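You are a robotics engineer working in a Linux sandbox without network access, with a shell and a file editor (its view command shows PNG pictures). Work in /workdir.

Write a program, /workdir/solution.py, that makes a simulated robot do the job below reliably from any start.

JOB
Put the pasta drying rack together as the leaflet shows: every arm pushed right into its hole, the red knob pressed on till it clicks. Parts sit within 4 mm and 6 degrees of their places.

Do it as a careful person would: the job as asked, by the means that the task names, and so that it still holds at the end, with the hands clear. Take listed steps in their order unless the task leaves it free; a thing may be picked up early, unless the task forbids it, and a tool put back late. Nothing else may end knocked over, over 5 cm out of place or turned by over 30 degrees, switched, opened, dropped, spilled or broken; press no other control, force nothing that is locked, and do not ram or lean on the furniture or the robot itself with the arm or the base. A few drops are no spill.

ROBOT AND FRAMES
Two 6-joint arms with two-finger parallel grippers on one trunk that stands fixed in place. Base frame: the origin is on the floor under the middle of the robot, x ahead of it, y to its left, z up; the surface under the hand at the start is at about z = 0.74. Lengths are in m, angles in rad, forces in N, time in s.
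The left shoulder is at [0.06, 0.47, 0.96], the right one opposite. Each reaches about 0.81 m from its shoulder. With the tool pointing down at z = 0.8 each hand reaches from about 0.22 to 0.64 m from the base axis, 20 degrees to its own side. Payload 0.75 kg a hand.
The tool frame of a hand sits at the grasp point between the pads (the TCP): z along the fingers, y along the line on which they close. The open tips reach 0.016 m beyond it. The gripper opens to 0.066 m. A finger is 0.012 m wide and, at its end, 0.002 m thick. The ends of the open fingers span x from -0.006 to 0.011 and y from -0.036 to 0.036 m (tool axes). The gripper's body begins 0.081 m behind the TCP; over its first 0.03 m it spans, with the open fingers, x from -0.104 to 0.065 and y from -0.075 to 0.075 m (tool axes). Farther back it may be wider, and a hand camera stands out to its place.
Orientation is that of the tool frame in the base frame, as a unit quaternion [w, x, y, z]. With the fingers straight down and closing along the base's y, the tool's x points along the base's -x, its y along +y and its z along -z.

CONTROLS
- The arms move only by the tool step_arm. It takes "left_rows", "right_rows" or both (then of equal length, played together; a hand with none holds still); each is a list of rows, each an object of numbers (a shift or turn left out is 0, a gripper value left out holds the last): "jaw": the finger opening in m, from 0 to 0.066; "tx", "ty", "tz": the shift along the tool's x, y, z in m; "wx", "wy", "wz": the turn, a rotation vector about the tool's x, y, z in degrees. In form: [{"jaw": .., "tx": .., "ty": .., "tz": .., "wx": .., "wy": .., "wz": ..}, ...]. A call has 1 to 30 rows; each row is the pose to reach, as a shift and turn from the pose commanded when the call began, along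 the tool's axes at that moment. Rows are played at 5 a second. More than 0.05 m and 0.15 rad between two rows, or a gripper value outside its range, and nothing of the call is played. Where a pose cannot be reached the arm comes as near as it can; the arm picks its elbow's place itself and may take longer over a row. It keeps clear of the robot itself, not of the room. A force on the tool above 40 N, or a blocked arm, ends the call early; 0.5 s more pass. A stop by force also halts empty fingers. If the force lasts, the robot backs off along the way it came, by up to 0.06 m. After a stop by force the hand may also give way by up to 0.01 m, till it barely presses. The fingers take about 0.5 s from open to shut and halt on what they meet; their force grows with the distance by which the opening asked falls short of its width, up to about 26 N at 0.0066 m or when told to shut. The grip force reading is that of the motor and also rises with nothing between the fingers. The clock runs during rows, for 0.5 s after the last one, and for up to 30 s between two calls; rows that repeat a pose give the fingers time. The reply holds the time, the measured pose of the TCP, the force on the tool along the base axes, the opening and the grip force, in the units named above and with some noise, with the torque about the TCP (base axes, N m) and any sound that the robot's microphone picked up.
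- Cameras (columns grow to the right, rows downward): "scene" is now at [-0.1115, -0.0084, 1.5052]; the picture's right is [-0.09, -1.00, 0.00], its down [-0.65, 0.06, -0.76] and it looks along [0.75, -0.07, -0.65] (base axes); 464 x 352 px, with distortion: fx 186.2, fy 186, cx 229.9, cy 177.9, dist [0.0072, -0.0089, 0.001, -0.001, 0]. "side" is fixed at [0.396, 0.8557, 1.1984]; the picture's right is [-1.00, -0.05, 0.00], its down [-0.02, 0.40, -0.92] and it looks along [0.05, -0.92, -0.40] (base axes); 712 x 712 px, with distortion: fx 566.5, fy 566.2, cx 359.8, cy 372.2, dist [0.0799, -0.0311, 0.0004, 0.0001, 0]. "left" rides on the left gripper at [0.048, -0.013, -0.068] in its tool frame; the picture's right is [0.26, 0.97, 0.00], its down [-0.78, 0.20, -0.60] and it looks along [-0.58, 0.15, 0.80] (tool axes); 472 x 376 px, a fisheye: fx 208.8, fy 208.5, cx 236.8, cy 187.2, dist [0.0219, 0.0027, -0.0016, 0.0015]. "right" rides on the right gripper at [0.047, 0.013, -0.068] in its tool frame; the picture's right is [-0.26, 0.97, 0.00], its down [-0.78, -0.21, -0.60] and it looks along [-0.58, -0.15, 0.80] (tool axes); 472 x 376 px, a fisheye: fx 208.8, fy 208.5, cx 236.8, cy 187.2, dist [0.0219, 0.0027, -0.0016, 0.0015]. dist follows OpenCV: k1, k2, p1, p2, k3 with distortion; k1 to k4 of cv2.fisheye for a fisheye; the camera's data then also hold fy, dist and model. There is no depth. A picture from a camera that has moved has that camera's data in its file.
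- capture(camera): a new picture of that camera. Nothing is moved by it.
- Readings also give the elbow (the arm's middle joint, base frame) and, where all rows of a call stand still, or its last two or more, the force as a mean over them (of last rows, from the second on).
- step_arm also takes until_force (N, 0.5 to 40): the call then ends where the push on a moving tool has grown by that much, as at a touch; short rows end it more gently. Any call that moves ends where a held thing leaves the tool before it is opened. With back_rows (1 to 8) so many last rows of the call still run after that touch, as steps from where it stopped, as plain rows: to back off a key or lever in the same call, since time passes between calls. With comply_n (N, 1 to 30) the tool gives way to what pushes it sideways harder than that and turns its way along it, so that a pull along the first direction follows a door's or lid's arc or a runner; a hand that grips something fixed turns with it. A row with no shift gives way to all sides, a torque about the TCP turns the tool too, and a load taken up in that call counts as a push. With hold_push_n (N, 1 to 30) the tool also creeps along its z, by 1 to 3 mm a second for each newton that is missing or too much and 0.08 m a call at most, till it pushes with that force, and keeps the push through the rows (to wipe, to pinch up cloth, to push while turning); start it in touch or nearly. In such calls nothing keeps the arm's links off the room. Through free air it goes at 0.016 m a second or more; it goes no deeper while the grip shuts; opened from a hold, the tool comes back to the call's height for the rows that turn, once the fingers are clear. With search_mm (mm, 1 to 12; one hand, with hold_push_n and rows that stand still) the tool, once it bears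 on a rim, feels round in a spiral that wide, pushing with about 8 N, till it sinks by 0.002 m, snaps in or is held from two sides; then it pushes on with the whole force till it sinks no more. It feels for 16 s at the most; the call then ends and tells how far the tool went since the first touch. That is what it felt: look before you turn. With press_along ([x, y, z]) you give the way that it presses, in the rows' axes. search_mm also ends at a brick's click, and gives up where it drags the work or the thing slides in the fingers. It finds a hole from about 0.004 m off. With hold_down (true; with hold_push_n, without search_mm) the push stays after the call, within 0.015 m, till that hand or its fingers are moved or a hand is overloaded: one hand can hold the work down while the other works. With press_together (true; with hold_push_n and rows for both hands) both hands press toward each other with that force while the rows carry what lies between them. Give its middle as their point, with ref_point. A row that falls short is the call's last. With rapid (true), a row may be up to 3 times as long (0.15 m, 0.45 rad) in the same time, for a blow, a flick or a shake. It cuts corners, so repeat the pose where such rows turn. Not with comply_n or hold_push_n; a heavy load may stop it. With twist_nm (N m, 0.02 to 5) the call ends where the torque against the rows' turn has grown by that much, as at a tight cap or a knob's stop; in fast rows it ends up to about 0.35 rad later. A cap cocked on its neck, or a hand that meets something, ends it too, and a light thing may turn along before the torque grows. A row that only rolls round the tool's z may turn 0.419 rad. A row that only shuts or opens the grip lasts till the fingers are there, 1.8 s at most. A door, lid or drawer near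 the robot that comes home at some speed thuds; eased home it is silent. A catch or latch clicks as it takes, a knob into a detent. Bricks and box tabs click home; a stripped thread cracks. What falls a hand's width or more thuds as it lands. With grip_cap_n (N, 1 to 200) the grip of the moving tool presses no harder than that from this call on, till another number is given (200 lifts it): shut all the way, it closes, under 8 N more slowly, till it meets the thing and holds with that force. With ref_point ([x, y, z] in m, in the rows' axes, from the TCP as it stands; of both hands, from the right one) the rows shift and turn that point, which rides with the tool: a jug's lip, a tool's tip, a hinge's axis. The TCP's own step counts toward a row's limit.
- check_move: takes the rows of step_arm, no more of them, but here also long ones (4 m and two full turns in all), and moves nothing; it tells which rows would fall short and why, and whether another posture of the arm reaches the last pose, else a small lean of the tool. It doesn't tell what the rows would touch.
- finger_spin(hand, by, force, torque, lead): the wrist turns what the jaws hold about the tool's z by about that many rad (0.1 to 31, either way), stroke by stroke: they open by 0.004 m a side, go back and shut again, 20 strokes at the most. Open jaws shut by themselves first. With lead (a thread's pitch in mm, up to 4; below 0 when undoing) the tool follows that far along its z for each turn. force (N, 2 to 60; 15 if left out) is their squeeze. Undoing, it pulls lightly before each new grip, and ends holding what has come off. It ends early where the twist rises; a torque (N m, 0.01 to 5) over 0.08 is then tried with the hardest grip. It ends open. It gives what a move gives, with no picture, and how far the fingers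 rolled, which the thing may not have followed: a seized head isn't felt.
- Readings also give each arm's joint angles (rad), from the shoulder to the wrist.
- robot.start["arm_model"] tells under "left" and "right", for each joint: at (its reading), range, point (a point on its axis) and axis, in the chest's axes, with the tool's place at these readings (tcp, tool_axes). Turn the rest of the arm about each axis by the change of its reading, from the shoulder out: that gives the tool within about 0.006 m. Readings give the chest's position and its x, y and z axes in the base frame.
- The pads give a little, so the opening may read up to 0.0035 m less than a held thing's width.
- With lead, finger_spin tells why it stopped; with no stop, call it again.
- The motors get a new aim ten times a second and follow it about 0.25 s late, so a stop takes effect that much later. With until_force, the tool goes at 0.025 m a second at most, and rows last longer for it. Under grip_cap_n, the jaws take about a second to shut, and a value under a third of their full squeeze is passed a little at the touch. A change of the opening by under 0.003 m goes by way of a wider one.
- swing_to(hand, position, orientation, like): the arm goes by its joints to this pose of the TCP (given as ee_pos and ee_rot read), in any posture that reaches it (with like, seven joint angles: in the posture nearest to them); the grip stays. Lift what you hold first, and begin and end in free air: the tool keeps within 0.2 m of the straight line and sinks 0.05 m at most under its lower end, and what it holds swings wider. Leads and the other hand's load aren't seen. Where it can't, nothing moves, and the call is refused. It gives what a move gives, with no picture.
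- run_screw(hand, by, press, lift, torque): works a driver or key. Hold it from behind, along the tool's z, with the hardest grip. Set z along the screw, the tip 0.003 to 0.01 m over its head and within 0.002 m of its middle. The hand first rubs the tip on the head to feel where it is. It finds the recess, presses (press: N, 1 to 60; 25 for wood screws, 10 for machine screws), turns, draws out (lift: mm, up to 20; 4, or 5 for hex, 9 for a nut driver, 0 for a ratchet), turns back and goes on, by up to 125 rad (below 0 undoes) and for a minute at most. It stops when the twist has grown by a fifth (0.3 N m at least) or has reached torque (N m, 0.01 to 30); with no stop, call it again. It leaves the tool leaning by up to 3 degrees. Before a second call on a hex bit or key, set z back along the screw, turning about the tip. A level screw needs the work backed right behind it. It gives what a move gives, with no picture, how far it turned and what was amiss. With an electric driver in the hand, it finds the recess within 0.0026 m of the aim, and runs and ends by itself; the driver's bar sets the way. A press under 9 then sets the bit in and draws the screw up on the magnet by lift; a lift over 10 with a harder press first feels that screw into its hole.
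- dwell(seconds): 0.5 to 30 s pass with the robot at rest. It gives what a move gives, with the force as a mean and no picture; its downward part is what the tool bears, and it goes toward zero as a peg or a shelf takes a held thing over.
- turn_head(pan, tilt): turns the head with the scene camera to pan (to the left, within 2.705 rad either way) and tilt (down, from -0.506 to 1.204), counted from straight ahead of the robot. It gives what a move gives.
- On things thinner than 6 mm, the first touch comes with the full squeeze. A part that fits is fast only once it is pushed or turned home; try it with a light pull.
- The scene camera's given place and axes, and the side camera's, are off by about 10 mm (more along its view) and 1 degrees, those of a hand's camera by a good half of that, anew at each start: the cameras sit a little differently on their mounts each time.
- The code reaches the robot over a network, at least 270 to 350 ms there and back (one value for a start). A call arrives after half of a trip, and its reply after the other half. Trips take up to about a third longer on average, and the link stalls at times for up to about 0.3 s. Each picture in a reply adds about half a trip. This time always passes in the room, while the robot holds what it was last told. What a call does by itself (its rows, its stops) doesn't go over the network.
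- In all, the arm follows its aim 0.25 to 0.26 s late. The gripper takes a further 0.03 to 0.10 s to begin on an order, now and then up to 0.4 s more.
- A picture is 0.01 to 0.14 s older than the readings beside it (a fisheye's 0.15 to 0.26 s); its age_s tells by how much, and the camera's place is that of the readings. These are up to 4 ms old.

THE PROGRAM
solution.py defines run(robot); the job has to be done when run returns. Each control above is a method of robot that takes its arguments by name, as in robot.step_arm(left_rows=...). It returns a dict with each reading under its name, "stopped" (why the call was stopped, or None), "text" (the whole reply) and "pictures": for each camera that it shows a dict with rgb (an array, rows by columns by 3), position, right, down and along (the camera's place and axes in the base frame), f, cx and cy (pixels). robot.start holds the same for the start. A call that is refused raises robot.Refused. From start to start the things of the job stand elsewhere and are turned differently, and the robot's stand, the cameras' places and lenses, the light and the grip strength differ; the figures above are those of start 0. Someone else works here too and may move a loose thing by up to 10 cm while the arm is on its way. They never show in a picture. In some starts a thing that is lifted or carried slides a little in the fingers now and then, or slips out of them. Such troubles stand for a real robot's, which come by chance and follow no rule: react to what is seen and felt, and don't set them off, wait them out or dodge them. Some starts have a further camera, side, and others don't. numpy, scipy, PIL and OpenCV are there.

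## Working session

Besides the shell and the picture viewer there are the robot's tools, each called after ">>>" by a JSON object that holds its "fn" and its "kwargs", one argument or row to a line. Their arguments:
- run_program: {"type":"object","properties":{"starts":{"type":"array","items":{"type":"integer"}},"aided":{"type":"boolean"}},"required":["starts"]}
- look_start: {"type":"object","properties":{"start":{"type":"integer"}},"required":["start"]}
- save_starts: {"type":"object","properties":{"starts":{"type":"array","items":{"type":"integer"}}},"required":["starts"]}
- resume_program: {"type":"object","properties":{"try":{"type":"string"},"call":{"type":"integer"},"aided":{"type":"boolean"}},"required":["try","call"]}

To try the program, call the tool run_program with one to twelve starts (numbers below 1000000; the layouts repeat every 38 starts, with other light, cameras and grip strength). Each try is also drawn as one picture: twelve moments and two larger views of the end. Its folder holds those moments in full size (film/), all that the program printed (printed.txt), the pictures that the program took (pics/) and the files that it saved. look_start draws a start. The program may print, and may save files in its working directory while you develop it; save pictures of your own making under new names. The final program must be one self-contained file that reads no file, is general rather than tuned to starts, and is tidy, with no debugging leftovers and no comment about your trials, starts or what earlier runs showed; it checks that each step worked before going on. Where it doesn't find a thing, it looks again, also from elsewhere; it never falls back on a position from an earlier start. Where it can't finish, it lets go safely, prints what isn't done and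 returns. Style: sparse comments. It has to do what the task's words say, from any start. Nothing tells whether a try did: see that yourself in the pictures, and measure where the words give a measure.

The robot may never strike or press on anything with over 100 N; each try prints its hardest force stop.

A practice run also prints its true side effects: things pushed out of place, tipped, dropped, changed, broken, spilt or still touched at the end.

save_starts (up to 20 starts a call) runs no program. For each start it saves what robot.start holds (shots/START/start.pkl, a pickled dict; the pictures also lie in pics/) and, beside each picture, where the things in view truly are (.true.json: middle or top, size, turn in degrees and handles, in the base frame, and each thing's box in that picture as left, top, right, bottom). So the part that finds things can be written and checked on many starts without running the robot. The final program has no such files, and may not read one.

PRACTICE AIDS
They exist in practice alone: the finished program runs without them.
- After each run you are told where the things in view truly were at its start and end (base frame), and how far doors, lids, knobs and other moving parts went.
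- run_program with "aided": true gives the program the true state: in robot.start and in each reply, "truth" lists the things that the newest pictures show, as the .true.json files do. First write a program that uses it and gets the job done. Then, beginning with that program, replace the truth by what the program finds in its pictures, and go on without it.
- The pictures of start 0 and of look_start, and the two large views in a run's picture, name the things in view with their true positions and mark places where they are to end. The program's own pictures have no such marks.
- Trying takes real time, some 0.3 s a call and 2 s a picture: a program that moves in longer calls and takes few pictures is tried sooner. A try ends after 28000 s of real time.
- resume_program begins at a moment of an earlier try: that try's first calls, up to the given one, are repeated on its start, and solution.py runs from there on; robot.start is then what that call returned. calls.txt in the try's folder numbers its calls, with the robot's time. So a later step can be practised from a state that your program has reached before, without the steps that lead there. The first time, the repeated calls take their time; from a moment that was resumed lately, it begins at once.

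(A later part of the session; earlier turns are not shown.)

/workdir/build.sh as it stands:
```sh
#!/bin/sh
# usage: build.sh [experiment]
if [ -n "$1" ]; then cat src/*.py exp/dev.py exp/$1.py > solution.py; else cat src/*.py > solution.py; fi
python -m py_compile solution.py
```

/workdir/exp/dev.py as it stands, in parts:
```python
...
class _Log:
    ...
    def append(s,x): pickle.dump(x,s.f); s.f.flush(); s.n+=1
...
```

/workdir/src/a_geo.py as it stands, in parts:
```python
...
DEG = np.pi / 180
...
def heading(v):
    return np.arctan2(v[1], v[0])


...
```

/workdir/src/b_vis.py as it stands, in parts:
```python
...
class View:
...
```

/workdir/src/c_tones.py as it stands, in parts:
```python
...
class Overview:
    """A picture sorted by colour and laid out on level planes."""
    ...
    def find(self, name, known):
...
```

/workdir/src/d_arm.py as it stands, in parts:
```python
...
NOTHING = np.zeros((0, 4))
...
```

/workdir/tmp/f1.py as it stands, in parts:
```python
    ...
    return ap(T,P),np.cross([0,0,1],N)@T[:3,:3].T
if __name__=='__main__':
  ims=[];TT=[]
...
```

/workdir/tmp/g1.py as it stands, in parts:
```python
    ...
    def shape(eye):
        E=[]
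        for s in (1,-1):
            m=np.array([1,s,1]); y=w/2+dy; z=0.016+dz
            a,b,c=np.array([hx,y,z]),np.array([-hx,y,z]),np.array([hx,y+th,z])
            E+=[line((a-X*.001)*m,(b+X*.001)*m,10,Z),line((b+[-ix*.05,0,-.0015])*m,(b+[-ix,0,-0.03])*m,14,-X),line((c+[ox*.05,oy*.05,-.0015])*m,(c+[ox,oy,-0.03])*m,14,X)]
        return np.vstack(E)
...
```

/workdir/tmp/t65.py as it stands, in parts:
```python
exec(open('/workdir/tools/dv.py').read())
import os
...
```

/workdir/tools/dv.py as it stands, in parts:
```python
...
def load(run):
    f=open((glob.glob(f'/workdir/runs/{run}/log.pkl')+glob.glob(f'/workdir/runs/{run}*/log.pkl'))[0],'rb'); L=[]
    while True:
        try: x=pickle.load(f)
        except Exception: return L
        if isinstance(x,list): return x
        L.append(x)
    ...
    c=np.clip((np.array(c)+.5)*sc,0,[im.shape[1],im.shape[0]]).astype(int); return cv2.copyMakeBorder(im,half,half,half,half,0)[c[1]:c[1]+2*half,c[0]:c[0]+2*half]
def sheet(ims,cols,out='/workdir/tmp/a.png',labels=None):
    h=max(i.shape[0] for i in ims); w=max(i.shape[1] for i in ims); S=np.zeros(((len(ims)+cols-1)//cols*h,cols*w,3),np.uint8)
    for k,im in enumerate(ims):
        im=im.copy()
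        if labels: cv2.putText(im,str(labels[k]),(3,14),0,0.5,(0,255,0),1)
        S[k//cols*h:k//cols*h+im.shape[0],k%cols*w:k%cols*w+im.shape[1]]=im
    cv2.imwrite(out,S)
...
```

```bash
cd /workdir && sed -n 1,70p src/b_vis.py; grep -n "def picture" -A14 src/e_rig.py; sed -n 296,306p src/g_job.py; cat > tmp/r1.py <<'EOF'
exec(open('/workdir/tools/dv.py').read())
from PIL import Image
def pic(run,name):
    d=json.load(open(f'/workdir/runs/{run}/pics/{name}.json')); d['rgb']=np.array(Image.open(f'/workdir/runs/{run}/pics/{name}.png').convert('RGB')); return d
if __name__=='__main__':
  run='066_start1007'
  ims=[];lab=[]
  for n in ['066','118','203','253','313','394','470','551','642','652','746','756','758','760','820','969']:
    v=View(pic(run,n+'_scene')); o=Overview(v)
    print(n,[(np.round(T[:2,3],3).tolist(),round(heading(T[:,0])/DEG)) for T in o.boards],[np.round(T[:2,3],3).tolist() for T in o.find('arm',NOTHING)])
    if n in('652','746','756','758','760','969'):
        ims.append(cv2.resize(np.uint8(v.rgb[...,::-1]),None,fx=1.4,fy=1.4)); lab.append(n)
  sheet(ims,2,labels=lab)
EOF
python3 tmp/r1.py
```

```text
# ---------------------------------------------------------------- pictures and edge fitting
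# A shape maps the eye's place in a thing's frame to its visible edge points.
# Each point is a row: place, tangent, and the way to the brighter side (zero if not known).

def line(a, b, n, bright=(0, 0, 0)):
    a, b = np.asarray(a, float), np.asarray(b, float)
    P = a + np.outer((np.arange(n) + 0.5) / n, b - a)
    return np.c_[P, np.tile(np.r_[unit(b - a), bright], (n, 1))]


def arc(r, z, middle, half, n, bright=0):
    t = middle + half * ((2 * np.arange(n) + 1) / n - 1)
    out = np.c_[np.cos(t), np.sin(t), 0 * t]
    return np.c_[r * out + z * Z, np.cross(Z, out), bright * out]


def flanks(eye, r, z0, z1, n, bright=0):
    half = np.arccos(min(r / norm(eye[:2]), 1))
    outs = [rot(Z * (heading(eye) + s * half)) @ X for s in (1, -1)]
    return np.vstack([line(r * o + z0 * Z, r * o + z1 * Z, n, bright * o) for o in outs])


def moved(T, E):
    return np.c_[apply(T, E[:, :3]), E[:, 3:6] @ T[:3, :3].T, E[:, 6:] @ T[:3, :3].T]


def spread(shift, angle, pivot=(0, 0, 0)):
    """Covariance of a pose, in its own axes, that may shift and may turn about pivot."""
    A = np.eye(6)
    A[:3, 3:] = np.cross(np.asarray(pivot, float), np.eye(3)).T
    return A @ np.diag(np.r_[np.ones(3) * shift, np.ones(3) * angle] ** 2) @ A.T


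@dataclass
class Fit:
    pose: np.ndarray
    info: np.ndarray
    share: float
    surprise: float
    score: float


def best_fit(fits):
    return max(fits, key=lambda fit: fit.score)


class View:
    def __init__(self, picture, pose=None):
        self.rgb = picture["rgb"].astype(np.float32)
        u, _, v = np.linalg.svd(np.c_[picture["right"], picture["down"], picture["along"]])
        self.pose = frame(picture["position"], u @ v) if pose is None else pose
        self.fisheye = picture["model"] == "fisheye"
        self.dist = [float(k) for k in picture["dist"]]
        self.focal = np.float32([picture["f"], picture["fy"]])
        self.centre = np.float32([picture["cx"], picture["cy"]])
        rows, cols = np.indices(self.rgb.shape[:2])
        self.free = np.ones(rows.shape, np.float32)
        if self.fisheye:
            self.free[np.hypot(cols - self.centre[0], rows - self.centre[1]) > 228] = 0
        self.level = np.percentile(self.rgb[self.free > 0].mean(1), 75) / 170
        self.maps = {}

    def lens(self, P):
        x, y, z, k = P[..., 0], P[..., 1], P[..., 2], self.dist
        if self.fisheye:
            r = np.sqrt(x * x + y * y) + 1e-9
            t = np.arctan2(r, z)
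            s = np.minimum(t * t, 2.5)
            g = t * (1 + s * (k[0] + s * (k[1] + s * (k[2] + s * k[3])))) / r
            u, v = x * g, y * g
245:    def picture(self, camera):
246-        return self.call("capture", camera=camera)["pictures"][camera]
247-
248-    def other(self, arm):
249-        return self.left if arm is self.right else self.right
250-
251-    def room(self, arm, q, width, load=NOTHING, ignore=()):
252-        """How clear the arm is of the table, the things and the other arm in each posture."""
253-        bodies = arm.body(q, width, load)
254-        things = [balls for name, balls in self.bodies.items() if name not in ignore]
255-        things += [] if "other arm" in ignore else [self.other(arm).balls()]
256-        x, z, r = bodies[..., 0], bodies[..., 2], bodies[..., 3]
257-        room = np.minimum(spacing(bodies, np.vstack(things + [NOTHING])), z - r - TABLE)
258-        for T, half in self.slabs:
259-            P = apply(inv(T), bodies[..., :3])
        return frame(-Y * apply(held, G[:3, 3] * Z)[1]) @ held

    def fetch(self, arm, part, spot, holes):
        self.tried.append(spot.pose[:3, 3])
        cost, T, G, q = self.plan(arm, part, spot, holes)
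        above = [arm.trace([T @ G @ frame(-Z * 0.07), frame(Z * up) @ T @ G @ frame(-Z * back)], q)
                 for up, back in ((0.05, 0.1), (0.02, 0.1), (0.02, 0.07))]
        arm.travel(next((path[-1] for path in above if path is not None), q), part.jaw)
        for k in range(1 if part is DOWEL else 3):
            seen = self.recognise(arm.look(), part, T)
            if k and norm(gap(T, seen)[3:]) < 0.2:
066 [([0.428, 0.304], 0), ([0.424, -0.256], -3)] [[0.306, 0.304], [0.354, 0.304], [0.404, 0.304], [0.452, 0.304], [0.308, -0.25], [0.358, -0.253], [0.408, -0.255], [0.458, -0.258]]
118 [([0.428, 0.304], 0), ([0.424, -0.256], -3)] [[0.306, 0.304], [0.354, 0.304], [0.404, 0.304], [0.452, 0.304], [0.308, -0.25], [0.358, -0.253], [0.408, -0.255], [0.458, -0.258]]
203 [([0.428, 0.304], 0), ([0.424, -0.256], -3)] [[0.306, 0.304], [0.354, 0.304], [0.404, 0.304], [0.452, 0.304], [0.358, -0.253], [0.408, -0.255], [0.458, -0.258]]
253 [([0.428, 0.3], 0), ([0.424, -0.256], -3)] [[0.306, 0.3], [0.354, 0.3], [0.404, 0.3], [0.452, 0.3], [0.358, -0.253], [0.408, -0.255], [0.458, -0.258]]
313 [([0.428, 0.304], 0), ([0.424, -0.256], -3)] [[0.306, 0.304], [0.354, 0.304], [0.452, 0.304], [0.358, -0.253], [0.408, -0.255], [0.458, -0.258]]
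394 [([0.428, 0.304], 0), ([0.42, -0.256], 0)] [[0.306, 0.304], [0.354, 0.304], [0.452, 0.304], [0.408, -0.256], [0.454, -0.256]]
470 [([0.428, 0.304], 0), ([0.428, -0.256], 0)] [[0.306, 0.304], [0.354, 0.304], [0.408, -0.256], [0.458, -0.256]]
551 [([0.428, 0.304], 0), ([0.428, -0.256], 0)] [[0.306, 0.304], [0.354, 0.304], [0.458, -0.256]]
642 [([0.428, 0.304], 0), ([0.428, -0.256], 0)] [[0.354, 0.304], [0.458, -0.256]]
652 [([0.428, 0.304], 0), ([0.428, -0.256], 0)] [[0.354, 0.304], [0.458, -0.256]]
746 [([0.428, 0.304], 0), ([0.428, -0.256], 0)] [[0.458, -0.256]]
756 [([0.428, 0.304], 0), ([0.428, -0.256], 0)] [[0.458, -0.256]]
758 [([0.428, 0.308], 0), ([0.428, -0.252], 0)] [[0.456, -0.252]]
760 [([0.42, 0.3], 0), ([0.424, -0.256], 0)] [[0.456, -0.256]]
820 [([0.428, 0.304], 0), ([0.428, -0.256], 0)] [[0.458, -0.256]]
969 [([0.428, 0.304], 0), ([0.428, -0.256], 0)] [[0.458, -0.256]]
```

```bash
cd /workdir && sed -n 690,770p runs/066_start1007/calls.txt | awk '{printf "%s:%s:%s  ", $1,$2,$4}'; echo; sed -n 840,915p runs/066_start1007/calls.txt | awk '{printf "%s:%s:%s  ", $1,$2,$4}'; echo; ls runs/066_start1007/pics | grep png | sort -n | awk -F_ '$1>=740' | tr '\n' ' '; cat exp/dev.py; cat exp/full.py
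```

```text
690:1058.1:swing_to  691:1059.8:swing_to  692:1061.0:swing_to  693:1063.3:swing_to  694:1063.6:capture  695:1066.8:swing_to  696:1068.6:swing_to  697:1070.0:step_arm  698:1070.3:capture  699:1072.4:step_arm  700:1073.6:step_arm  701:1075.4:step_arm  702:1077.2:swing_to  703:1078.9:swing_to  704:1079.2:capture  705:1082.2:turn_head  706:1082.5:capture  707:1085.6:turn_head  708:1085.9:capture  709:1088.5:swing_to  710:1089.9:step_arm  711:1090.2:capture  712:1092.0:swing_to  713:1094.5:swing_to  714:1096.2:swing_to  715:1096.5:capture  716:1098.3:swing_to  717:1099.9:swing_to  718:1102.8:swing_to  719:1104.5:swing_to  720:1104.8:capture  721:1108.8:step_arm  722:1109.1:capture  723:1112.0:step_arm  724:1112.2:capture  725:1114.3:step_arm  726:1115.3:step_arm  727:1116.7:step_arm  728:1118.1:step_arm  729:1125.0:step_arm  730:1130.6:step_arm  731:1131.6:step_arm  732:1133.0:step_arm  733:1134.4:step_arm  734:1136.4:step_arm  735:1136.7:capture  736:1140.2:swing_to  737:1141.8:swing_to  738:1143.5:swing_to  739:1145.0:swing_to  740:1147.3:step_arm  741:1147.6:capture  742:1151.0:step_arm  743:1151.2:capture  744:1154.0:step_arm  745:1154.3:capture  746:1155.8:step_arm  747:1157.2:step_arm  748:1159.1:step_arm  749:1165.9:step_arm  750:1166.9:step_arm  751:1168.7:step_arm  752:1170.1:step_arm  753:1172.0:step_arm  754:1172.3:capture  755:1175.3:swing_to  756:1176.8:swing_to  757:1178.3:swing_to  758:1180.0:swing_to  759:1182.3:swing_to  760:1183.8:step_arm  761:1184.1:capture  762:1186.5:step_arm  763:1187.8:step_arm  764:1189.8:swing_to  765:1191.7:swing_to  766:1193.3:turn_head  767:1193.6:capture  768:1196.6:turn_head  769:1196.8:capture  770:1200.0:turn_head  
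840:1307.5:step_arm  841:1309.3:swing_to  842:1311.0:swing_to  843:1312.7:turn_head  844:1313.0:capture  845:1315.9:turn_head  846:1316.2:capture  847:1319.3:turn_head  848:1319.6:capture  849:1322.3:swing_to  850:1323.7:step_arm  851:1324.0:capture  852:1325.7:swing_to  853:1328.3:swing_to  854:1329.9:swing_to  855:1330.2:capture  856:1332.0:swing_to  857:1333.6:swing_to  858:1336.1:swing_to  859:1336.4:capture  860:1338.2:swing_to  861:1340.6:swing_to  862:1342.2:swing_to  863:1342.5:capture  864:1344.4:swing_to  865:1346.0:swing_to  866:1348.6:swing_to  867:1350.3:swing_to  868:1350.6:capture  869:1354.2:step_arm  870:1354.4:capture  871:1356.7:step_arm  872:1357.0:capture  873:1359.0:step_arm  874:1360.0:step_arm  875:1361.4:step_arm  876:1362.8:step_arm  877:1369.7:step_arm  878:1375.3:step_arm  879:1376.3:step_arm  880:1377.8:step_arm  881:1379.2:step_arm  882:1381.0:step_arm  883:1381.2:capture  884:1385.0:swing_to  885:1386.9:swing_to  886:1388.6:swing_to  887:1390.3:swing_to  888:1390.6:capture  889:1393.6:step_arm  890:1393.9:capture  891:1396.5:step_arm  892:1396.8:capture  893:1399.0:step_arm  894:1400.4:step_arm  895:1401.8:step_arm  896:1408.7:step_arm  897:1414.3:step_arm  898:1415.3:step_arm  899:1416.7:step_arm  900:1418.1:step_arm  901:1420.1:step_arm  902:1420.4:capture  903:1423.5:swing_to  904:1425.1:swing_to  905:1426.7:swing_to  906:1428.6:swing_to  907:1430.4:swing_to  908:1431.8:step_arm  909:1432.1:capture  910:1434.1:step_arm  911:1435.3:step_arm  912:1437.2:swing_to  913:1439.0:swing_to  914:1440.6:turn_head  915:1440.9:capture  
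740_left.png 746_scene.png 750_right.png 756_scene.png 758_scene.png 760_scene.png 763_left.png 767_left.png 772_left.png 774_left.png 776_left.png 787_left.png 794_right.png 796_right.png 798_right.png 807_right.png 814_left.png 820_scene.png 822_scene.png 824_scene.png 827_left.png 831_left.png 837_left.png 839_left.png 846_scene.png 848_scene.png 850_scene.png 853_left.png 857_left.png 863_left.png 869_scene.png 871_scene.png 873_scene.png 876_left.png 880_left.png 886_left.png 888_left.png 890_left.png 897_scene.png 899_scene.png 901_scene.png 904_left.png 908_left.png 912_right.png 916_right.png 921_left.png 923_left.png 925_left.png 936_left.png 942_left.png 944_left.png 946_left.png 956_left.png 963_right.png 969_scene.png 971_scene.png 973_scene.png 975_left.png 979_left.png 984_right.png 988_right.png 994_right.png 996_right.png 1003_scene.png 1005_scene.png 1007_scene.png 1009_left.png 1013_left.png 1018_right.png 1022_right.png import pickle,time,traceback,sys
np.set_printoptions(precision=4, suppress=True, linewidth=200)
class _Log:
    n=0; f=open('log.pkl','wb')
    def append(s,x): pickle.dump(x,s.f); s.f.flush(); s.n+=1
    def __len__(s): return s.n
SPENT={}; LOG=_Log(); NOTES=[]; DEV=open('dev.txt','w'); T0=time.time(); ROB=[None]; JOB=[None]
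def say(*a): print('%4d'%(len(LOG)-1),*a,file=DEV,flush=True)
class Logged:
    def __init__(s,r):
        s._r=r; s.start=r.start; s.Refused=r.Refused; LOG.append(('start',{},r.start)); s.truth=r.start.get('truth') or []; ROB[0]=s; s.known={}; s.watch()
    def watch(s):
        for n in ('rack foot','rack post','top knob'):
            for t in s.thing(n):
                c=np.array(t['centre'])
                if n in s.known and norm(c-s.known[n])>0.02 and c[2]<0.88 and (n!='top knob' or c[2]<.78): say('MOVED',n,s.known[n],c,t['tilt'])
                s.known[n]=c
    def __getattr__(s,n):
        f=getattr(s._r,n)
        def g(**k):
            t0=time.time()
            try: o=f(**k); SPENT[n]=SPENT.get(n,0)+time.time()-t0
            except s.Refused as e: say("REFUSED",n,e); raise
            LOG.append((n,k,o))
            if o.get('pictures') and 'truth' in o: s.truth=o['truth']; s.watch()
            ex=[l for l in o['text'].split('\n') if not l.startswith(('t:','left_','right_','chest','head','taken','left joints allow','right joints allow','every row','stops so far'))]
            if ex: say('NOTE',n,ex)
            return o
        return g
    def thing(s,n): return [t for t in s.truth if t['name']==n]
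def mm(x): return (np.asarray(x)*np.repeat([1000,1/DEG],3)[:len(x)]).round(1)
def tr(n):
    return [(t['centre'],t['yaw'],t['tilt']) for t in ROB[0].thing(n) if n!='drying arm' or t['centre'][2]>.8]
def true_depths():
    r=ROB[0]; p=r.thing('rack post'); f=r.known.get('rack foot')
    if not p or f is None: return None
    c=np.array(p[0]['centre']); out={}
    for t in r.thing('drying arm'):
        d=np.array(t['centre'])
        if d[2]>.83:
            ax=c+(c-f)*[1,1,0]*(d[2]-c[2])/0.105; i=int(round((d[2]-0.8505)/0.01662)); out[i]=round(1000*(0.095-norm((d-ax)[:2])),1)
    return dict(sorted((k,float(v)) for k,v in out.items()))
def hook(cls,name,after=None,before=None):
    f=getattr(cls,name) if cls else globals()[name]
    def g(*a,**k):
        if before: before(*a,**k)
        o=f(*a,**k)
        if after: after(o,*a,**k)
        return o
    setattr(cls,name,g) if cls else globals().__setitem__(name,g)
_vi=View.__init__
def _init(s,*a,**k): _vi(s,*a,**k); s.call=len(LOG)-1
View.__init__=_init
def keep(view,shape,fit,tag): NOTES.append(dict(call=view.call,tag=tag,share=fit.share,T=fit.pose,cam=view.pose,uv=np.float32(view.project(apply(fit.pose,shape(view.eye(fit.pose))[:,:3])))))
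_loc=locate
def locate(view,shape,T,cov,what,wide=False,others=()):
    fit=view.search(shape,T,cov) if wide else view.follow(shape,T,cov)
    for o in others:
      if fit.share<0.72:
        f2=view.search(shape,*o)
        if f2.score>fit.score+3 and f2.share>fit.share+.16: say('   wider',what,'%.2f %.2f'%(fit.share,f2.share),'%.1f %.1f'%(fit.score,f2.score),mm(gap(T,f2.pose)),mm(gap(T,fit.pose))); fit=f2
    keep(view,shape,fit,what); NOTES[-1].update(prior=T,cov=cov,free=np.packbits(view.free>0.5))
    if wide or fit.share<0.6 or fit.surprise>6: say('   see',what,'%.2f %.0f'%(fit.share,fit.surprise),mm(gap(T,fit.pose)))
    class V:
        search=follow=staticmethod(lambda *a:fit)
    return _loc(V,shape,T,cov,what,wide)
hook(Joint,'compare',lambda o,s,v,a,b:say('     cmp %.2f %.2f'%(a.share,b.share),mm(gap(np.eye(4),o[0])),'sd',mm(np.sqrt(np.diag(o[1])))[:5],'read',mm(gap(np.eye(4),s.offset()))[:5]))
hook(Joint,'progress',lambda o,s:say('   progress',mm(np.array([o[0][2],o[1]])),mm(o[0][:2]),'%.0fN'%s.arm.reading('grasp_force'),true_depths() if s.part is DOWEL else tr({POST:'rack post',KNOB:'top knob'}[s.part]),[t[2] for t in tr('rack post')]))
hook(Joint,'creep',lambda o,s,*a:say('      creep',mm(s.offset()[:3,3])))
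hook(Job,'survey',lambda o,s:say('SURVEY t=%d real=%d'%(s.state['t'],time.time()-T0),'foot',s.foot[:2,3],tr('rack foot'),{p.name:len(v) for p,v in s.spots.items()},true_depths()))
hook(Job,'close_on',lambda o,s,arm,part,*a:say('  gripped',arm.side,part.name,arm.width,mm(gap(a[-1],inv(o)))))
hook(Job,'turn_rack',lambda o,s,a:say('  turned',s.rack[:2,3],'%.0f'%(heading(s.rack[:,0])/DEG),tr('rack post'),tr('rack foot')),lambda s,a:say('TURN %.0f'%(a/DEG),'%.0f'%(heading(s.rack[:,0])/DEG),tr('rack post')))
hook(Job,'register',lambda o,s:say('  errors',[(a.error/DEG).round(1) for a in s.arms],s.skew))
hook(Job,'work_place',lambda o,s:say('  place',o[:2],s.foot[:2,3]))
hook(Job,'see_foot',lambda o,s,*a:say('    foot',o[0][:2,3],'%.0f'%(heading(o[0][:,0])/DEG),tr('rack foot')))
_ls=least_squares
def least_squares(*a,**k):
    f=_ls(*a,**k); say('  misfit max %.1f rms %.2f'%(np.abs(f.fun).max(),np.sqrt((f.fun**2).mean()))); return f
def _g(o,s,arm,i): say('  gauge',i,'%.1f'%(1000*o[0]),true_depths())
hook(Job,'gauge',_g)
hook(Job,'seek',lambda o,s,n:(n!='foot' or s.pan) and say('  seek',n,len(o)))
hook(Job,'recognise',lambda o,s,v,p,T:p is KNOB and say('  knob seen',o[:3,3],'tilt %.0f head %.0f'%(np.arccos(o[2,2])/DEG,heading(o[:,2])/DEG),tr('top knob')))
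hook(Joint,'press',lambda o,s:say('  pressed',o,tr('top knob')))
def loose(): return [(t['name'][-4:],t['centre'],t['yaw']) for t in ROB[0].truth if t['name'] in('drying arm','rack post') and t['centre'][2]<.8 and not .7685<t['centre'][2]<.7715]
hook(Job,'put_back',lambda o,s,a:say('PUT BACK'))
hook(Job,'survey',lambda o,s:(s.spots[STRAY] or loose()) and say('  STRAYS',[(x.pose[:2,3].round(3).tolist(),round(heading(x.pose[:,2])/DEG)) for x in s.spots[STRAY]],loose()))
hook(Job,'recover',None,lambda s,t:(say('TROUBLE',repr(sys.exc_info()[1]),[(f.name,f.lineno) for f in traceback.extract_tb(sys.exc_info()[2])][1:])))
def _a(s,step):
    JOB[0]=s; name=getattr(step,'func',step).__name__; a=getattr(step,'args',()); say('STEP',name,a)
    st={k:v for k,v in s.__dict__.items() if k in KEEP}; st['arms']=[{k:v for k,v in arm.__dict__.items() if k in('command','bias','error','mount','camera_fix')} for arm in s.arms]
    STATES[len(LOG)-1]=pickle.dumps((name,a,st))
STATES={}; KEEP=('skew','foot','rack','count','tried','pan')
hook(Job,'attempt',None,_a)
main=run
def run(robot):
    try: main(Logged(robot))
    except Exception: say(traceback.format_exc()); print('CRASH',repr(sys.exc_info()[1]))
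    finally:
        say('END real=%d'%(time.time()-T0),{k:int(v) for k,v in SPENT.items()}); pickle.dump(NOTES,open('notes.pkl','wb')); pickle.dump(STATES,open('states.pkl','wb'))
```

```bash
cd /workdir && sed -n 660,692p runs/066_start1007/calls.txt | awk '{printf "%s:%s:%s  ", $1,$2,$4}'; cat > tmp/r2.py <<'EOF'
import sys,cv2,numpy as np
run=sys.argv[1]; names=sys.argv[2:]
ims=[cv2.imread(f'/workdir/runs/{run}/pics/{n}.png') for n in names]
h,w=376,472; cols=3
S=np.zeros(((len(ims)+cols-1)//cols*h,cols*w,3),np.uint8)
for k,(im,n) in enumerate(zip(ims,names)):
    cv2.putText(im,n,(3,14),0,0.5,(0,255,0),1)
    S[k//cols*h:k//cols*h+im.shape[0],k%cols*w:k%cols*w+im.shape[1]]=im
cv2.imwrite('/workdir/tmp/a.png',S)
EOF
python3 tmp/r2.py 066_start1007 740_left 746_scene 750_right 763_left 767_left 772_left 794_right 807_right 814_left
```

```text
660:1019.5:swing_to  661:1019.8:capture  662:1023.0:swing_to  663:1025.6:swing_to  664:1026.8:swing_to  665:1027.1:capture  666:1028.4:capture  667:1031.5:step_arm  668:1031.8:capture  669:1032.3:capture  670:1034.3:step_arm  671:1035.3:step_arm  672:1036.3:step_arm  673:1037.3:step_arm  674:1038.3:step_arm  675:1038.6:capture  676:1040.0:step_arm  677:1042.2:step_arm  678:1042.5:capture  679:1044.4:step_arm  680:1044.7:capture  681:1046.1:step_arm  682:1046.4:capture  683:1047.6:step_arm  684:1049.0:step_arm  685:1050.4:step_arm  686:1052.4:step_arm  687:1053.5:swing_to  688:1053.8:capture  689:1056.8:swing_to  690:1058.1:swing_to  691:1059.8:swing_to  692:1061.0:swing_to  
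```

View /workdir/tmp/a.png

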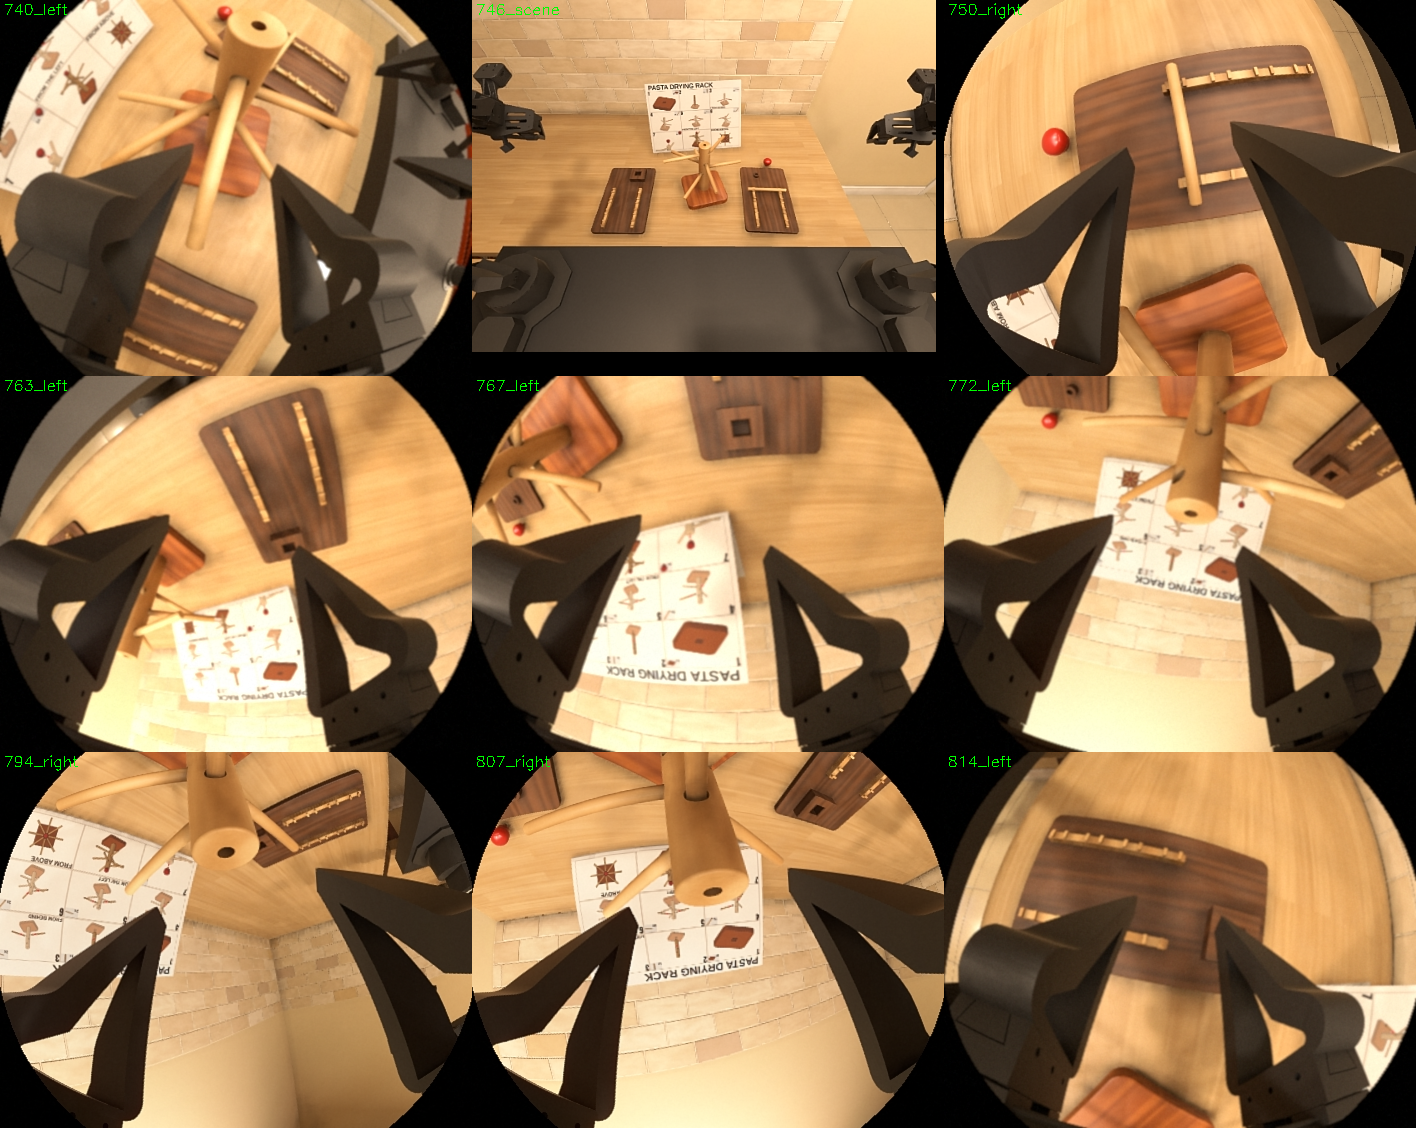

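```bash
cd /workdir && cp -r src tmp/src_066 && ls exp && cat exp/short.py && ./build.sh full
```

```text
base.py
chaos.py
chaospost.py
dev.py
drop.py
droppost.py
e1.py
e10.py
e11.py
e12.py
e13.py
e14.py
e15.py
e16.py
e17.py
e18.py
e19.py
e2.py
e20.py
e21.py
e22.py
e3.py
e4.py
e5.py
e6.py
e7.py
e8.py
e9.py
full.py
g1.py
jam.py
knob.py
post.py
push.py
short.py
shove.py
topple.py
turn.py
def main(r):
    j=Job(r)
    for s in list(j.agenda().values())[:6]: j.attempt(s)
```

>>> {"fn": "run_program", "kwargs": {
  "starts": [1007],
  "aided": true
}}

```text
start 1007: the program ran to its end; ended at 1248 s after 747 calls; force stops 0; side effects: none; picture: runs/067_start1007/film.png
truly, at the start (base frame, m): rack foot middle [0.369, 0.049, 0.753], turned -135.0 degrees; rack post middle [0.612, 0.345, 0.862], turned -55.0 degrees; drying arm middle [0.292, 0.307, 0.77], turned -90.0 degrees; drying arm middle [0.299, -0.244, 0.77], turned -92.0 degrees; drying arm middle [0.34, 0.307, 0.77], turned -90.0 degrees; drying arm middle [0.347, -0.246, 0.77], turned -92.0 degrees; drying arm middle [0.388, 0.307, 0.77], turned -90.0 degrees; drying arm middle [0.395, -0.247, 0.77], turned -92.0 degrees; drying arm middle [0.436, 0.306, 0.77], turned -90.0 degrees; drying arm middle [0.443, -0.249, 0.77], turned -92.0 degrees; top knob middle [0.6, -0.281, 0.761], turned 13.0 degrees; drying board middle [0.419, 0.307, 0.756], turned -90.0 degrees; drying board middle [0.423, -0.249, 0.754], turned -92.0 degrees
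truly, at the end (base frame, m): rack foot middle [0.462, -0.003, 0.753], turned -121.0 degrees; rack post middle [0.463, -0.003, 0.867], turned -121.0 degrees; drying arm middle [0.527, 0.012, 0.865], turned 13.0 degrees; drying arm middle [0.43, -0.061, 0.848], turned 60.0 degrees; drying arm middle [0.477, -0.068, 0.898], turned -77.0 degrees; drying arm middle [0.405, 0.031, 0.881], turned -31.0 degrees; drying arm middle [0.398, -0.018, 0.931], turned -167.0 degrees; drying arm middle [0.498, 0.053, 0.914], turned -122.0 degrees; drying arm middle [0.449, 0.062, 0.964], turned 102.0 degrees; drying arm middle [0.519, -0.038, 0.947], turned -32.0 degrees; top knob middle [0.463, -0.003, 1.0], turned 85.0 degrees; drying board middle [0.416, 0.307, 0.756], turned -90.0 degrees; drying board middle [0.424, -0.248, 0.754], turned -92.0 degrees
The rack is put together.
```

```bash
cd /workdir; grep -n "TROUBLE\|errors\|STEP" runs/067_start1007/dev.txt | cut -c1-260; grep "see arm" runs/067_start1007/dev.txt | head -60; sed -n 70,222p src/b_vis.py
```

```text
1:   0 STEP prepare ()
2:   9 STEP g ()
25:  39   errors [array([-0.2, -0. ,  0.1, -3.5,  1.8, -2.1]), array([ 0.1, -0. , -0.2, -0.3, -0.2,  1.7])] [-0.018   0.0076  0.    ]
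26:  39 STEP place_foot ()
40:  66 STEP set_post ()
64: 103 STEP set_dowel (0,)
98: 178 STEP set_dowel (1,)
129: 252 STEP set_dowel (2,)
160: 327 STEP set_dowel (3,)
192: 405 STEP set_dowel (4,)
219: 460 STEP set_dowel (5,)
264: 558 STEP set_dowel (6,)
293: 615 STEP set_dowel (7,)
329: 693 STEP set_knob ()
361: 744 STEP stand_clear ()
 130    see arm 0.93 0 [ 0.2 10.  -0.9 -0.9 -0.   0.7]
 132    see arm 0.92 0 [-0.1  0.4 -0.2 -0.1 -0.   0.1]
 151    see arm 0.72 1 [ 1.5 -3.8  5.4  1.   0.7  0. ]
 178    see arm 1 0.91 1 [ 1.6 -0.1  6.7 -0.1 -0.8 -0. ]
 207    see arm 0.92 0 [ 1.1 -1.2 -1.8 -0.4  0.7 -0.1]
 210    see arm 0.88 0 [ 0.  -1.5  1.   0.2  0.8 -0.3]
 229    see arm 0.80 1 [ 1.3 -0.9  8.  -0.1  2.4  0. ]
 252    see arm 2 0.85 0 [ 0.   0.   5.3 -0.  -0.  -0. ]
 283    see arm 0.92 0 [ 0.3  8.2 -1.4 -0.9 -0.2  0.6]
 285    see arm 0.89 0 [-0.5  0.4 -0.6 -0.1 -0.   0.1]
 304    see arm 0.80 1 [ 0.7 -3.9  6.5  0.5  1.7 -0. ]
 327    see arm 3 0.90 1 [ 2.7 -0.1  7.2 -0.2 -1.3  0. ]
 355    see arm 0.93 0 [ 1.  -3.2 -0.4 -0.4  0.7 -0.3]
 357    see arm 0.92 0 [-0.3 -1.   0.1  0.2  0.8 -0.2]
 375    see arm 0.83 0 [ 1.5 -1.8  7.3  0.2  0.9 -0. ]
 394    see arm 4 0.85 0 [ 0.1  0.1  4.8  0.3 -0.2 -0. ]
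 405    see arm 4 0.86 1 [ 0.2  2.1  6.4  2.1 -0.3 -0. ]
 415    see arm 0.92 0 [-0.6  8.2 -2.2  2.1 -0.3  0.7]
 418    see arm 0.93 0 [ 0.1  0.7 -0.2 -0.1  0.5  0.1]
 436    see arm 0.76 0 [ 0.8 -0.7  5.3  0.4  0.6  0. ]
 460    see arm 5 0.85 1 [ 1.8  0.4  7.5  0.4 -1.  -0. ]
 496    see arm 0.93 0 [ 1.4 -0.5  0.6 -0.4  0.7 -0. ]
 500    see arm 0.90 0 [-0.2 -0.9  0.2  0.1  0.5 -0.2]
 517    see arm 0.82 1 [ 2.4 -0.4 10.5 -0.4 -0.3 -0. ]
 558    see arm 6 0.82 1 [ 1.4  0.1  6.   0.1 -0.7  0. ]
 567    see arm 0.94 0 [-0.3  4.6 -0.1  2.  -0.3  0.4]
 570    see arm 0.93 0 [-1.  -1.5 -1.3 -0.  -0.1 -0.3]
 587    see arm 0.86 1 [-1.5 -1.8  8.4  1.4  0.2 -0. ]
 615    see arm 7 0.89 1 [ 1.3 -0.1  6.6 -0.1 -0.7  0. ]
 646    see arm 0.93 0 [ 1.6  1.5  1.9 -0.4  0.5  0.1]
 648    see arm 0.84 0 [-0.4 -1.3 -0.1  0.2  0.8 -0.3]
 664    see arm 0.83 1 [ 1.2 -0.9  9.6 -0.3  1.9 -0. ]
 693    see arm 8 0.85 1 [ 1.8  0.6  6.   0.8 -0.9  0. ]
            u, v = x * g, y * g
        else:
            x, y = x / np.maximum(z, 1e-3), y / np.maximum(z, 1e-3)
            s = np.minimum(x * x + y * y, 2.5)
            g = 1 + s * (k[0] + s * (k[1] + s * k[4]))
            u = x * g + 2 * k[2] * x * y + k[3] * (s + 2 * x * x)
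            v = y * g + 2 * k[3] * x * y + k[2] * (s + 2 * y * y)
        return np.stack([u, v], -1) * self.focal + self.centre

    def project(self, P):
        return self.lens(apply(inv(self.pose), P))

    def eye(self, T):
        return apply(inv(T), self.pose[:3, 3])

    def sample(self, uv, image=None):
        image = self.rgb if image is None else image
        flat = uv.reshape(-1, 2).astype(np.float32)
        grid = np.resize(flat, (len(flat) // 1024 + 1, 1024, 2))
        out = cv2.remap(image, grid, None, cv2.INTER_LINEAR).reshape((-1,) + image.shape[2:])
        return out[:len(flat)].reshape(uv.shape[:-1] + image.shape[2:])

    def without(self, bodies):
        """The picture less what the convex bodies, each given by points, cover of it."""
        rest = copy.copy(self)
        rest.free, rest.maps = self.free.copy(), {}
        for P in bodies:
            hull = cv2.convexHull(np.clip(self.project(P), -2000, 2000).astype(np.int32))
            cv2.fillConvexPoly(rest.free, hull, 0)
            cv2.polylines(rest.free, [hull], True, 0, 5 if self.fisheye else 2)
        return rest

    def doubt(self, T, shift=0.0, yaw=0.0):
        """How far from T a thing may show: the hand's own error, and its being shifted or turned on the table."""
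        A = adjoint(inv(frame(R=T[:3, :3])))
        return spread(0.005, 0.04, self.eye(T)) + A @ spread([shift, shift, 0.2 * shift], [0, 0, yaw]) @ A.T

    def upright(self, T, height):
        """T without the hand's tilt, for a thing known to stand upright at this height."""
        eye, R = self.pose[:3, 3], between(T[:3, 2], Z)
        return frame(np.r_[(eye + R @ (T[:3, 3] - eye))[:2], height], R @ T[:3, :3])

    def linearise(self, T, E):
        """Pixels of the edge points, their normals and polarity, and how they move with T."""
        M = inv(self.pose) @ T
        P = apply(M, E[:, :3])
        uv = self.lens(P)
        G = np.stack([self.lens(P + 1e-5 * M[:3, i]) - uv for i in range(3)], -1) / 1e-5
        normal = unit(np.einsum("nij,nj->ni", G, E[:, 3:6]))[:, ::-1] * [-1, 1]
        g = np.einsum("ni,nij->nj", normal, G)
        return uv, normal, np.sign((g * E[:, 6:]).sum(1)), np.c_[g, np.cross(E[:, :3], g)]

    def probe(self, uv, normal, polarity, reach):
        """Offset and weight of the likeliest edge along each normal."""
        s = np.arange(-reach - 1, reach + 1.01, 0.5)
        at = uv[:, None] + s[:, None] * normal[:, None]
        along = (normal[:, ::-1] * [-1, 1])[:, None]
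        profile = sum(self.sample(at + k * along) for k in (-1.2, 0, 1.2)) / 3
        step = (profile[:, 2:] - profile[:, :-2]) / self.level
        free = self.sample(at, self.free) > 0.99
        g = norm(step, axis=2) * (step.sum(2) * polarity[:, None] >= 0)
        peak = (g[:, 1:-1] >= g[:, 2:]) & (g[:, 1:-1] > g[:, :-2]) & free[:, :-4] & free[:, 4:]
        rank = peak * np.sqrt(g[:, 1:-1]) * np.exp(-(s[2:-2] / reach) ** 2)
        n, i = np.arange(len(uv)), rank.argmax(1)
        a, b, c = g[n, i], g[n, i + 1], g[n, i + 2]
        weight = (rank.max(1) > 0) * np.clip((b - 2.5) / 8, 0, 1)
        offset = s[i + 2] + 0.25 * (a - c) / np.minimum(a - 2 * b + c, -1e-6)
        return np.where(weight > 0, offset, 0), weight, free[:, len(s) // 2 - 2:len(s) // 2 + 3].all(1)

    def refine(self, shape, T, cov, reaches=(5, 3, 2, 2), prior=None):
        prior, stiff = T if prior is None else prior, inv(cov) * 0.5
        for reach in reaches:
            uv, normal, polarity, J = self.linearise(T, shape(self.eye(T)))
            offset, weight, seen = self.probe(uv, normal, polarity, reach)
            pull, dx = stiff @ gap(T, prior), np.zeros(6)
            for width in reach * np.array([0.8, 0.5, 0.35, 0.3]):
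                w = weight / (1 + ((J @ dx - offset) / width) ** 2) ** 2
                info = J.T @ (J * w[:, None]) + stiff
                dx = np.linalg.solve(info, J.T @ (w * offset) + pull)
            T = T @ twist(dx)
        hits = (np.sqrt(weight) * np.exp(-((J @ dx - offset) / 0.8) ** 2))[seen].sum()
        surprise = gap(prior, T) @ stiff @ gap(prior, T)
        return Fit(T, info, hits / max(seen.sum(), 0.3 * len(seen)), surprise, hits - 0.3 * seen.sum() - surprise)

    def edge_maps(self, slack):
        """Edge strength within slack pixels, for 16 directions with a polarity and 16 without."""
        if slack not in self.maps:
            soft = cv2.GaussianBlur(self.rgb, (0, 0), 0.8) / (8 * self.level)
            gx, gy = cv2.Sobel(soft, -1, 1, 0), cv2.Sobel(soft, -1, 0, 1)
            steps = [gx * float(np.cos(a)) + gy * float(np.sin(a)) for a in np.arange(8) * np.pi / 8]
            sizes = [np.sqrt(cv2.transform(s * s, np.ones((1, 3)))) for s in steps]
            free = cv2.erode(self.free, np.ones((3, 3)))
            plain = [np.maximum(sizes[k] - sizes[k - 4], 0) * free for k in range(8)]
            plain = [m / (m + 6) for m in plain]
            signed = [plain[k % 8] * ((cv2.transform(steps[k % 8], np.ones((1, 3))) > 0) == (k < 8)) for k in range(16)]
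            disc = cv2.getStructuringElement(cv2.MORPH_ELLIPSE, (2 * slack + 1,) * 2)
            maps = [cv2.GaussianBlur(cv2.dilate(m, disc), (0, 0), 0.5 + 0.5 * slack) for m in signed + plain]
            maps = [(m - 0.5 * cv2.blur(m, (41, 41)) - 0.1) * free for m in maps]
            self.maps[slack] = np.pad(np.stack(maps + maps[16:]), ((0, 0), (1, 1), (1, 1)))
        return self.maps[slack]

    def rate(self, T, E, x, slack):
        """How well the edges E match at each of the poses T @ twist(x)."""
        M, maps = inv(self.pose) @ T, self.edge_maps(slack)
        R = np.float32(M[:3, :3] @ rot(x[:, 3:])).transpose(0, 2, 1)
        t = np.float32(apply(M, x[:, :3]))[:, None]
        uv = self.lens(np.float32(E[:, :3]) @ R + t)
        d = self.lens(np.float32(E[:, :3] + 1e-3 * E[:, 3:6]) @ R + t) - uv
        polarity = self.linearise(T, E)[2]
        way = np.rint(np.arctan2(d[..., 0], -d[..., 1]) * (8 / np.pi)).astype(np.int32)
        way = (way + 8 * (polarity < 0)) % 16 + 16 * (polarity == 0)
        col, row = (np.clip(uv[..., i] + 1.5, 0, maps.shape[2 - i] - 1).astype(np.int32) for i in (0, 1))
        return maps[way, row, col].mean(1)

    def search(self, shape, T, cov, count=12000):
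        """The best fit of the shape anywhere within cov of T."""
        rng, root = np.random.default_rng(0), np.linalg.cholesky(cov)
        E = shape(self.eye(T))
        shown = self.sample(self.project(apply(T, E[:, :3])), np.ones_like(self.free)) > 0
        E = E[shown] if shown.sum() > 15 else E
        E = E[::len(E) // 60 + 1]
        J = self.linearise(T, E)[3] @ root
        metric = J.T @ J / len(J)
        x = rng.standard_normal((count, 6)) * 1.3
        for slack, keep in ((5, 150), (5, 100), (3, 60), (3, 40), (2, 20), (1, 8)):
            x = x[np.argsort(0.003 * (x * x).sum(1) - self.rate(T, E, x @ root.T, slack))]
            best = []
            while len(x) and len(best) < keep:
                best.append(x[0])
                x = x[(((x - x[0]) @ metric) * (x - x[0])).sum(1) > (slack + 1) ** 2]
            jitter = np.linalg.cholesky(inv(metric * 3 / slack ** 2 + np.eye(6) * 2))
            x = np.repeat(best, 3000 // len(best), 0)
            x = np.vstack([best, x + rng.standard_normal(x.shape) @ jitter.T])
        return best_fit(self.refine(shape, T @ twist(root @ b), cov, (4, 3, 2, 2), T) for b in best)

    def whirl(self, shape, T, bias=0):
        """The best fit of a post that stands about at T but may face any way; bias favours the way T faces."""
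        cov = spread(0.003, [0.02, 0.02, 0.15], Z * 0.2)
        fits = [self.refine(shape, T @ turn(Z * a), cov) for a in np.arange(30) * 12 * DEG]
        return max(fits, key=lambda fit: fit.score + bias * (fit is fits[0])).pose, cov

    def tumble(self, shape, T):
        """The best fit of a knob that is about at T but may stand or lie any way."""
        standing = self.refine(shape, frame(T[:3, 3]), spread(0.003, 0.04))
        lying = best_fit(self.refine(shape, frame(T[:3, 3], R), spread(0.003, [0.15, 0.15, 0.01])) for R in KNOB_RESTS)
        return (lying if lying.share > standing.share + 0.1 else standing).pose, spread(0.003, 0.04)

    def follow(self, shape, T, cov):
        """As search, but quick where the thing shows close to T."""
        fit = self.refine(shape, T, cov, (6, 4, 3, 2, 2))
        return fit if fit.share > 0.7 else best_fit([fit, self.search(shape, T, cov, 4000)])
```

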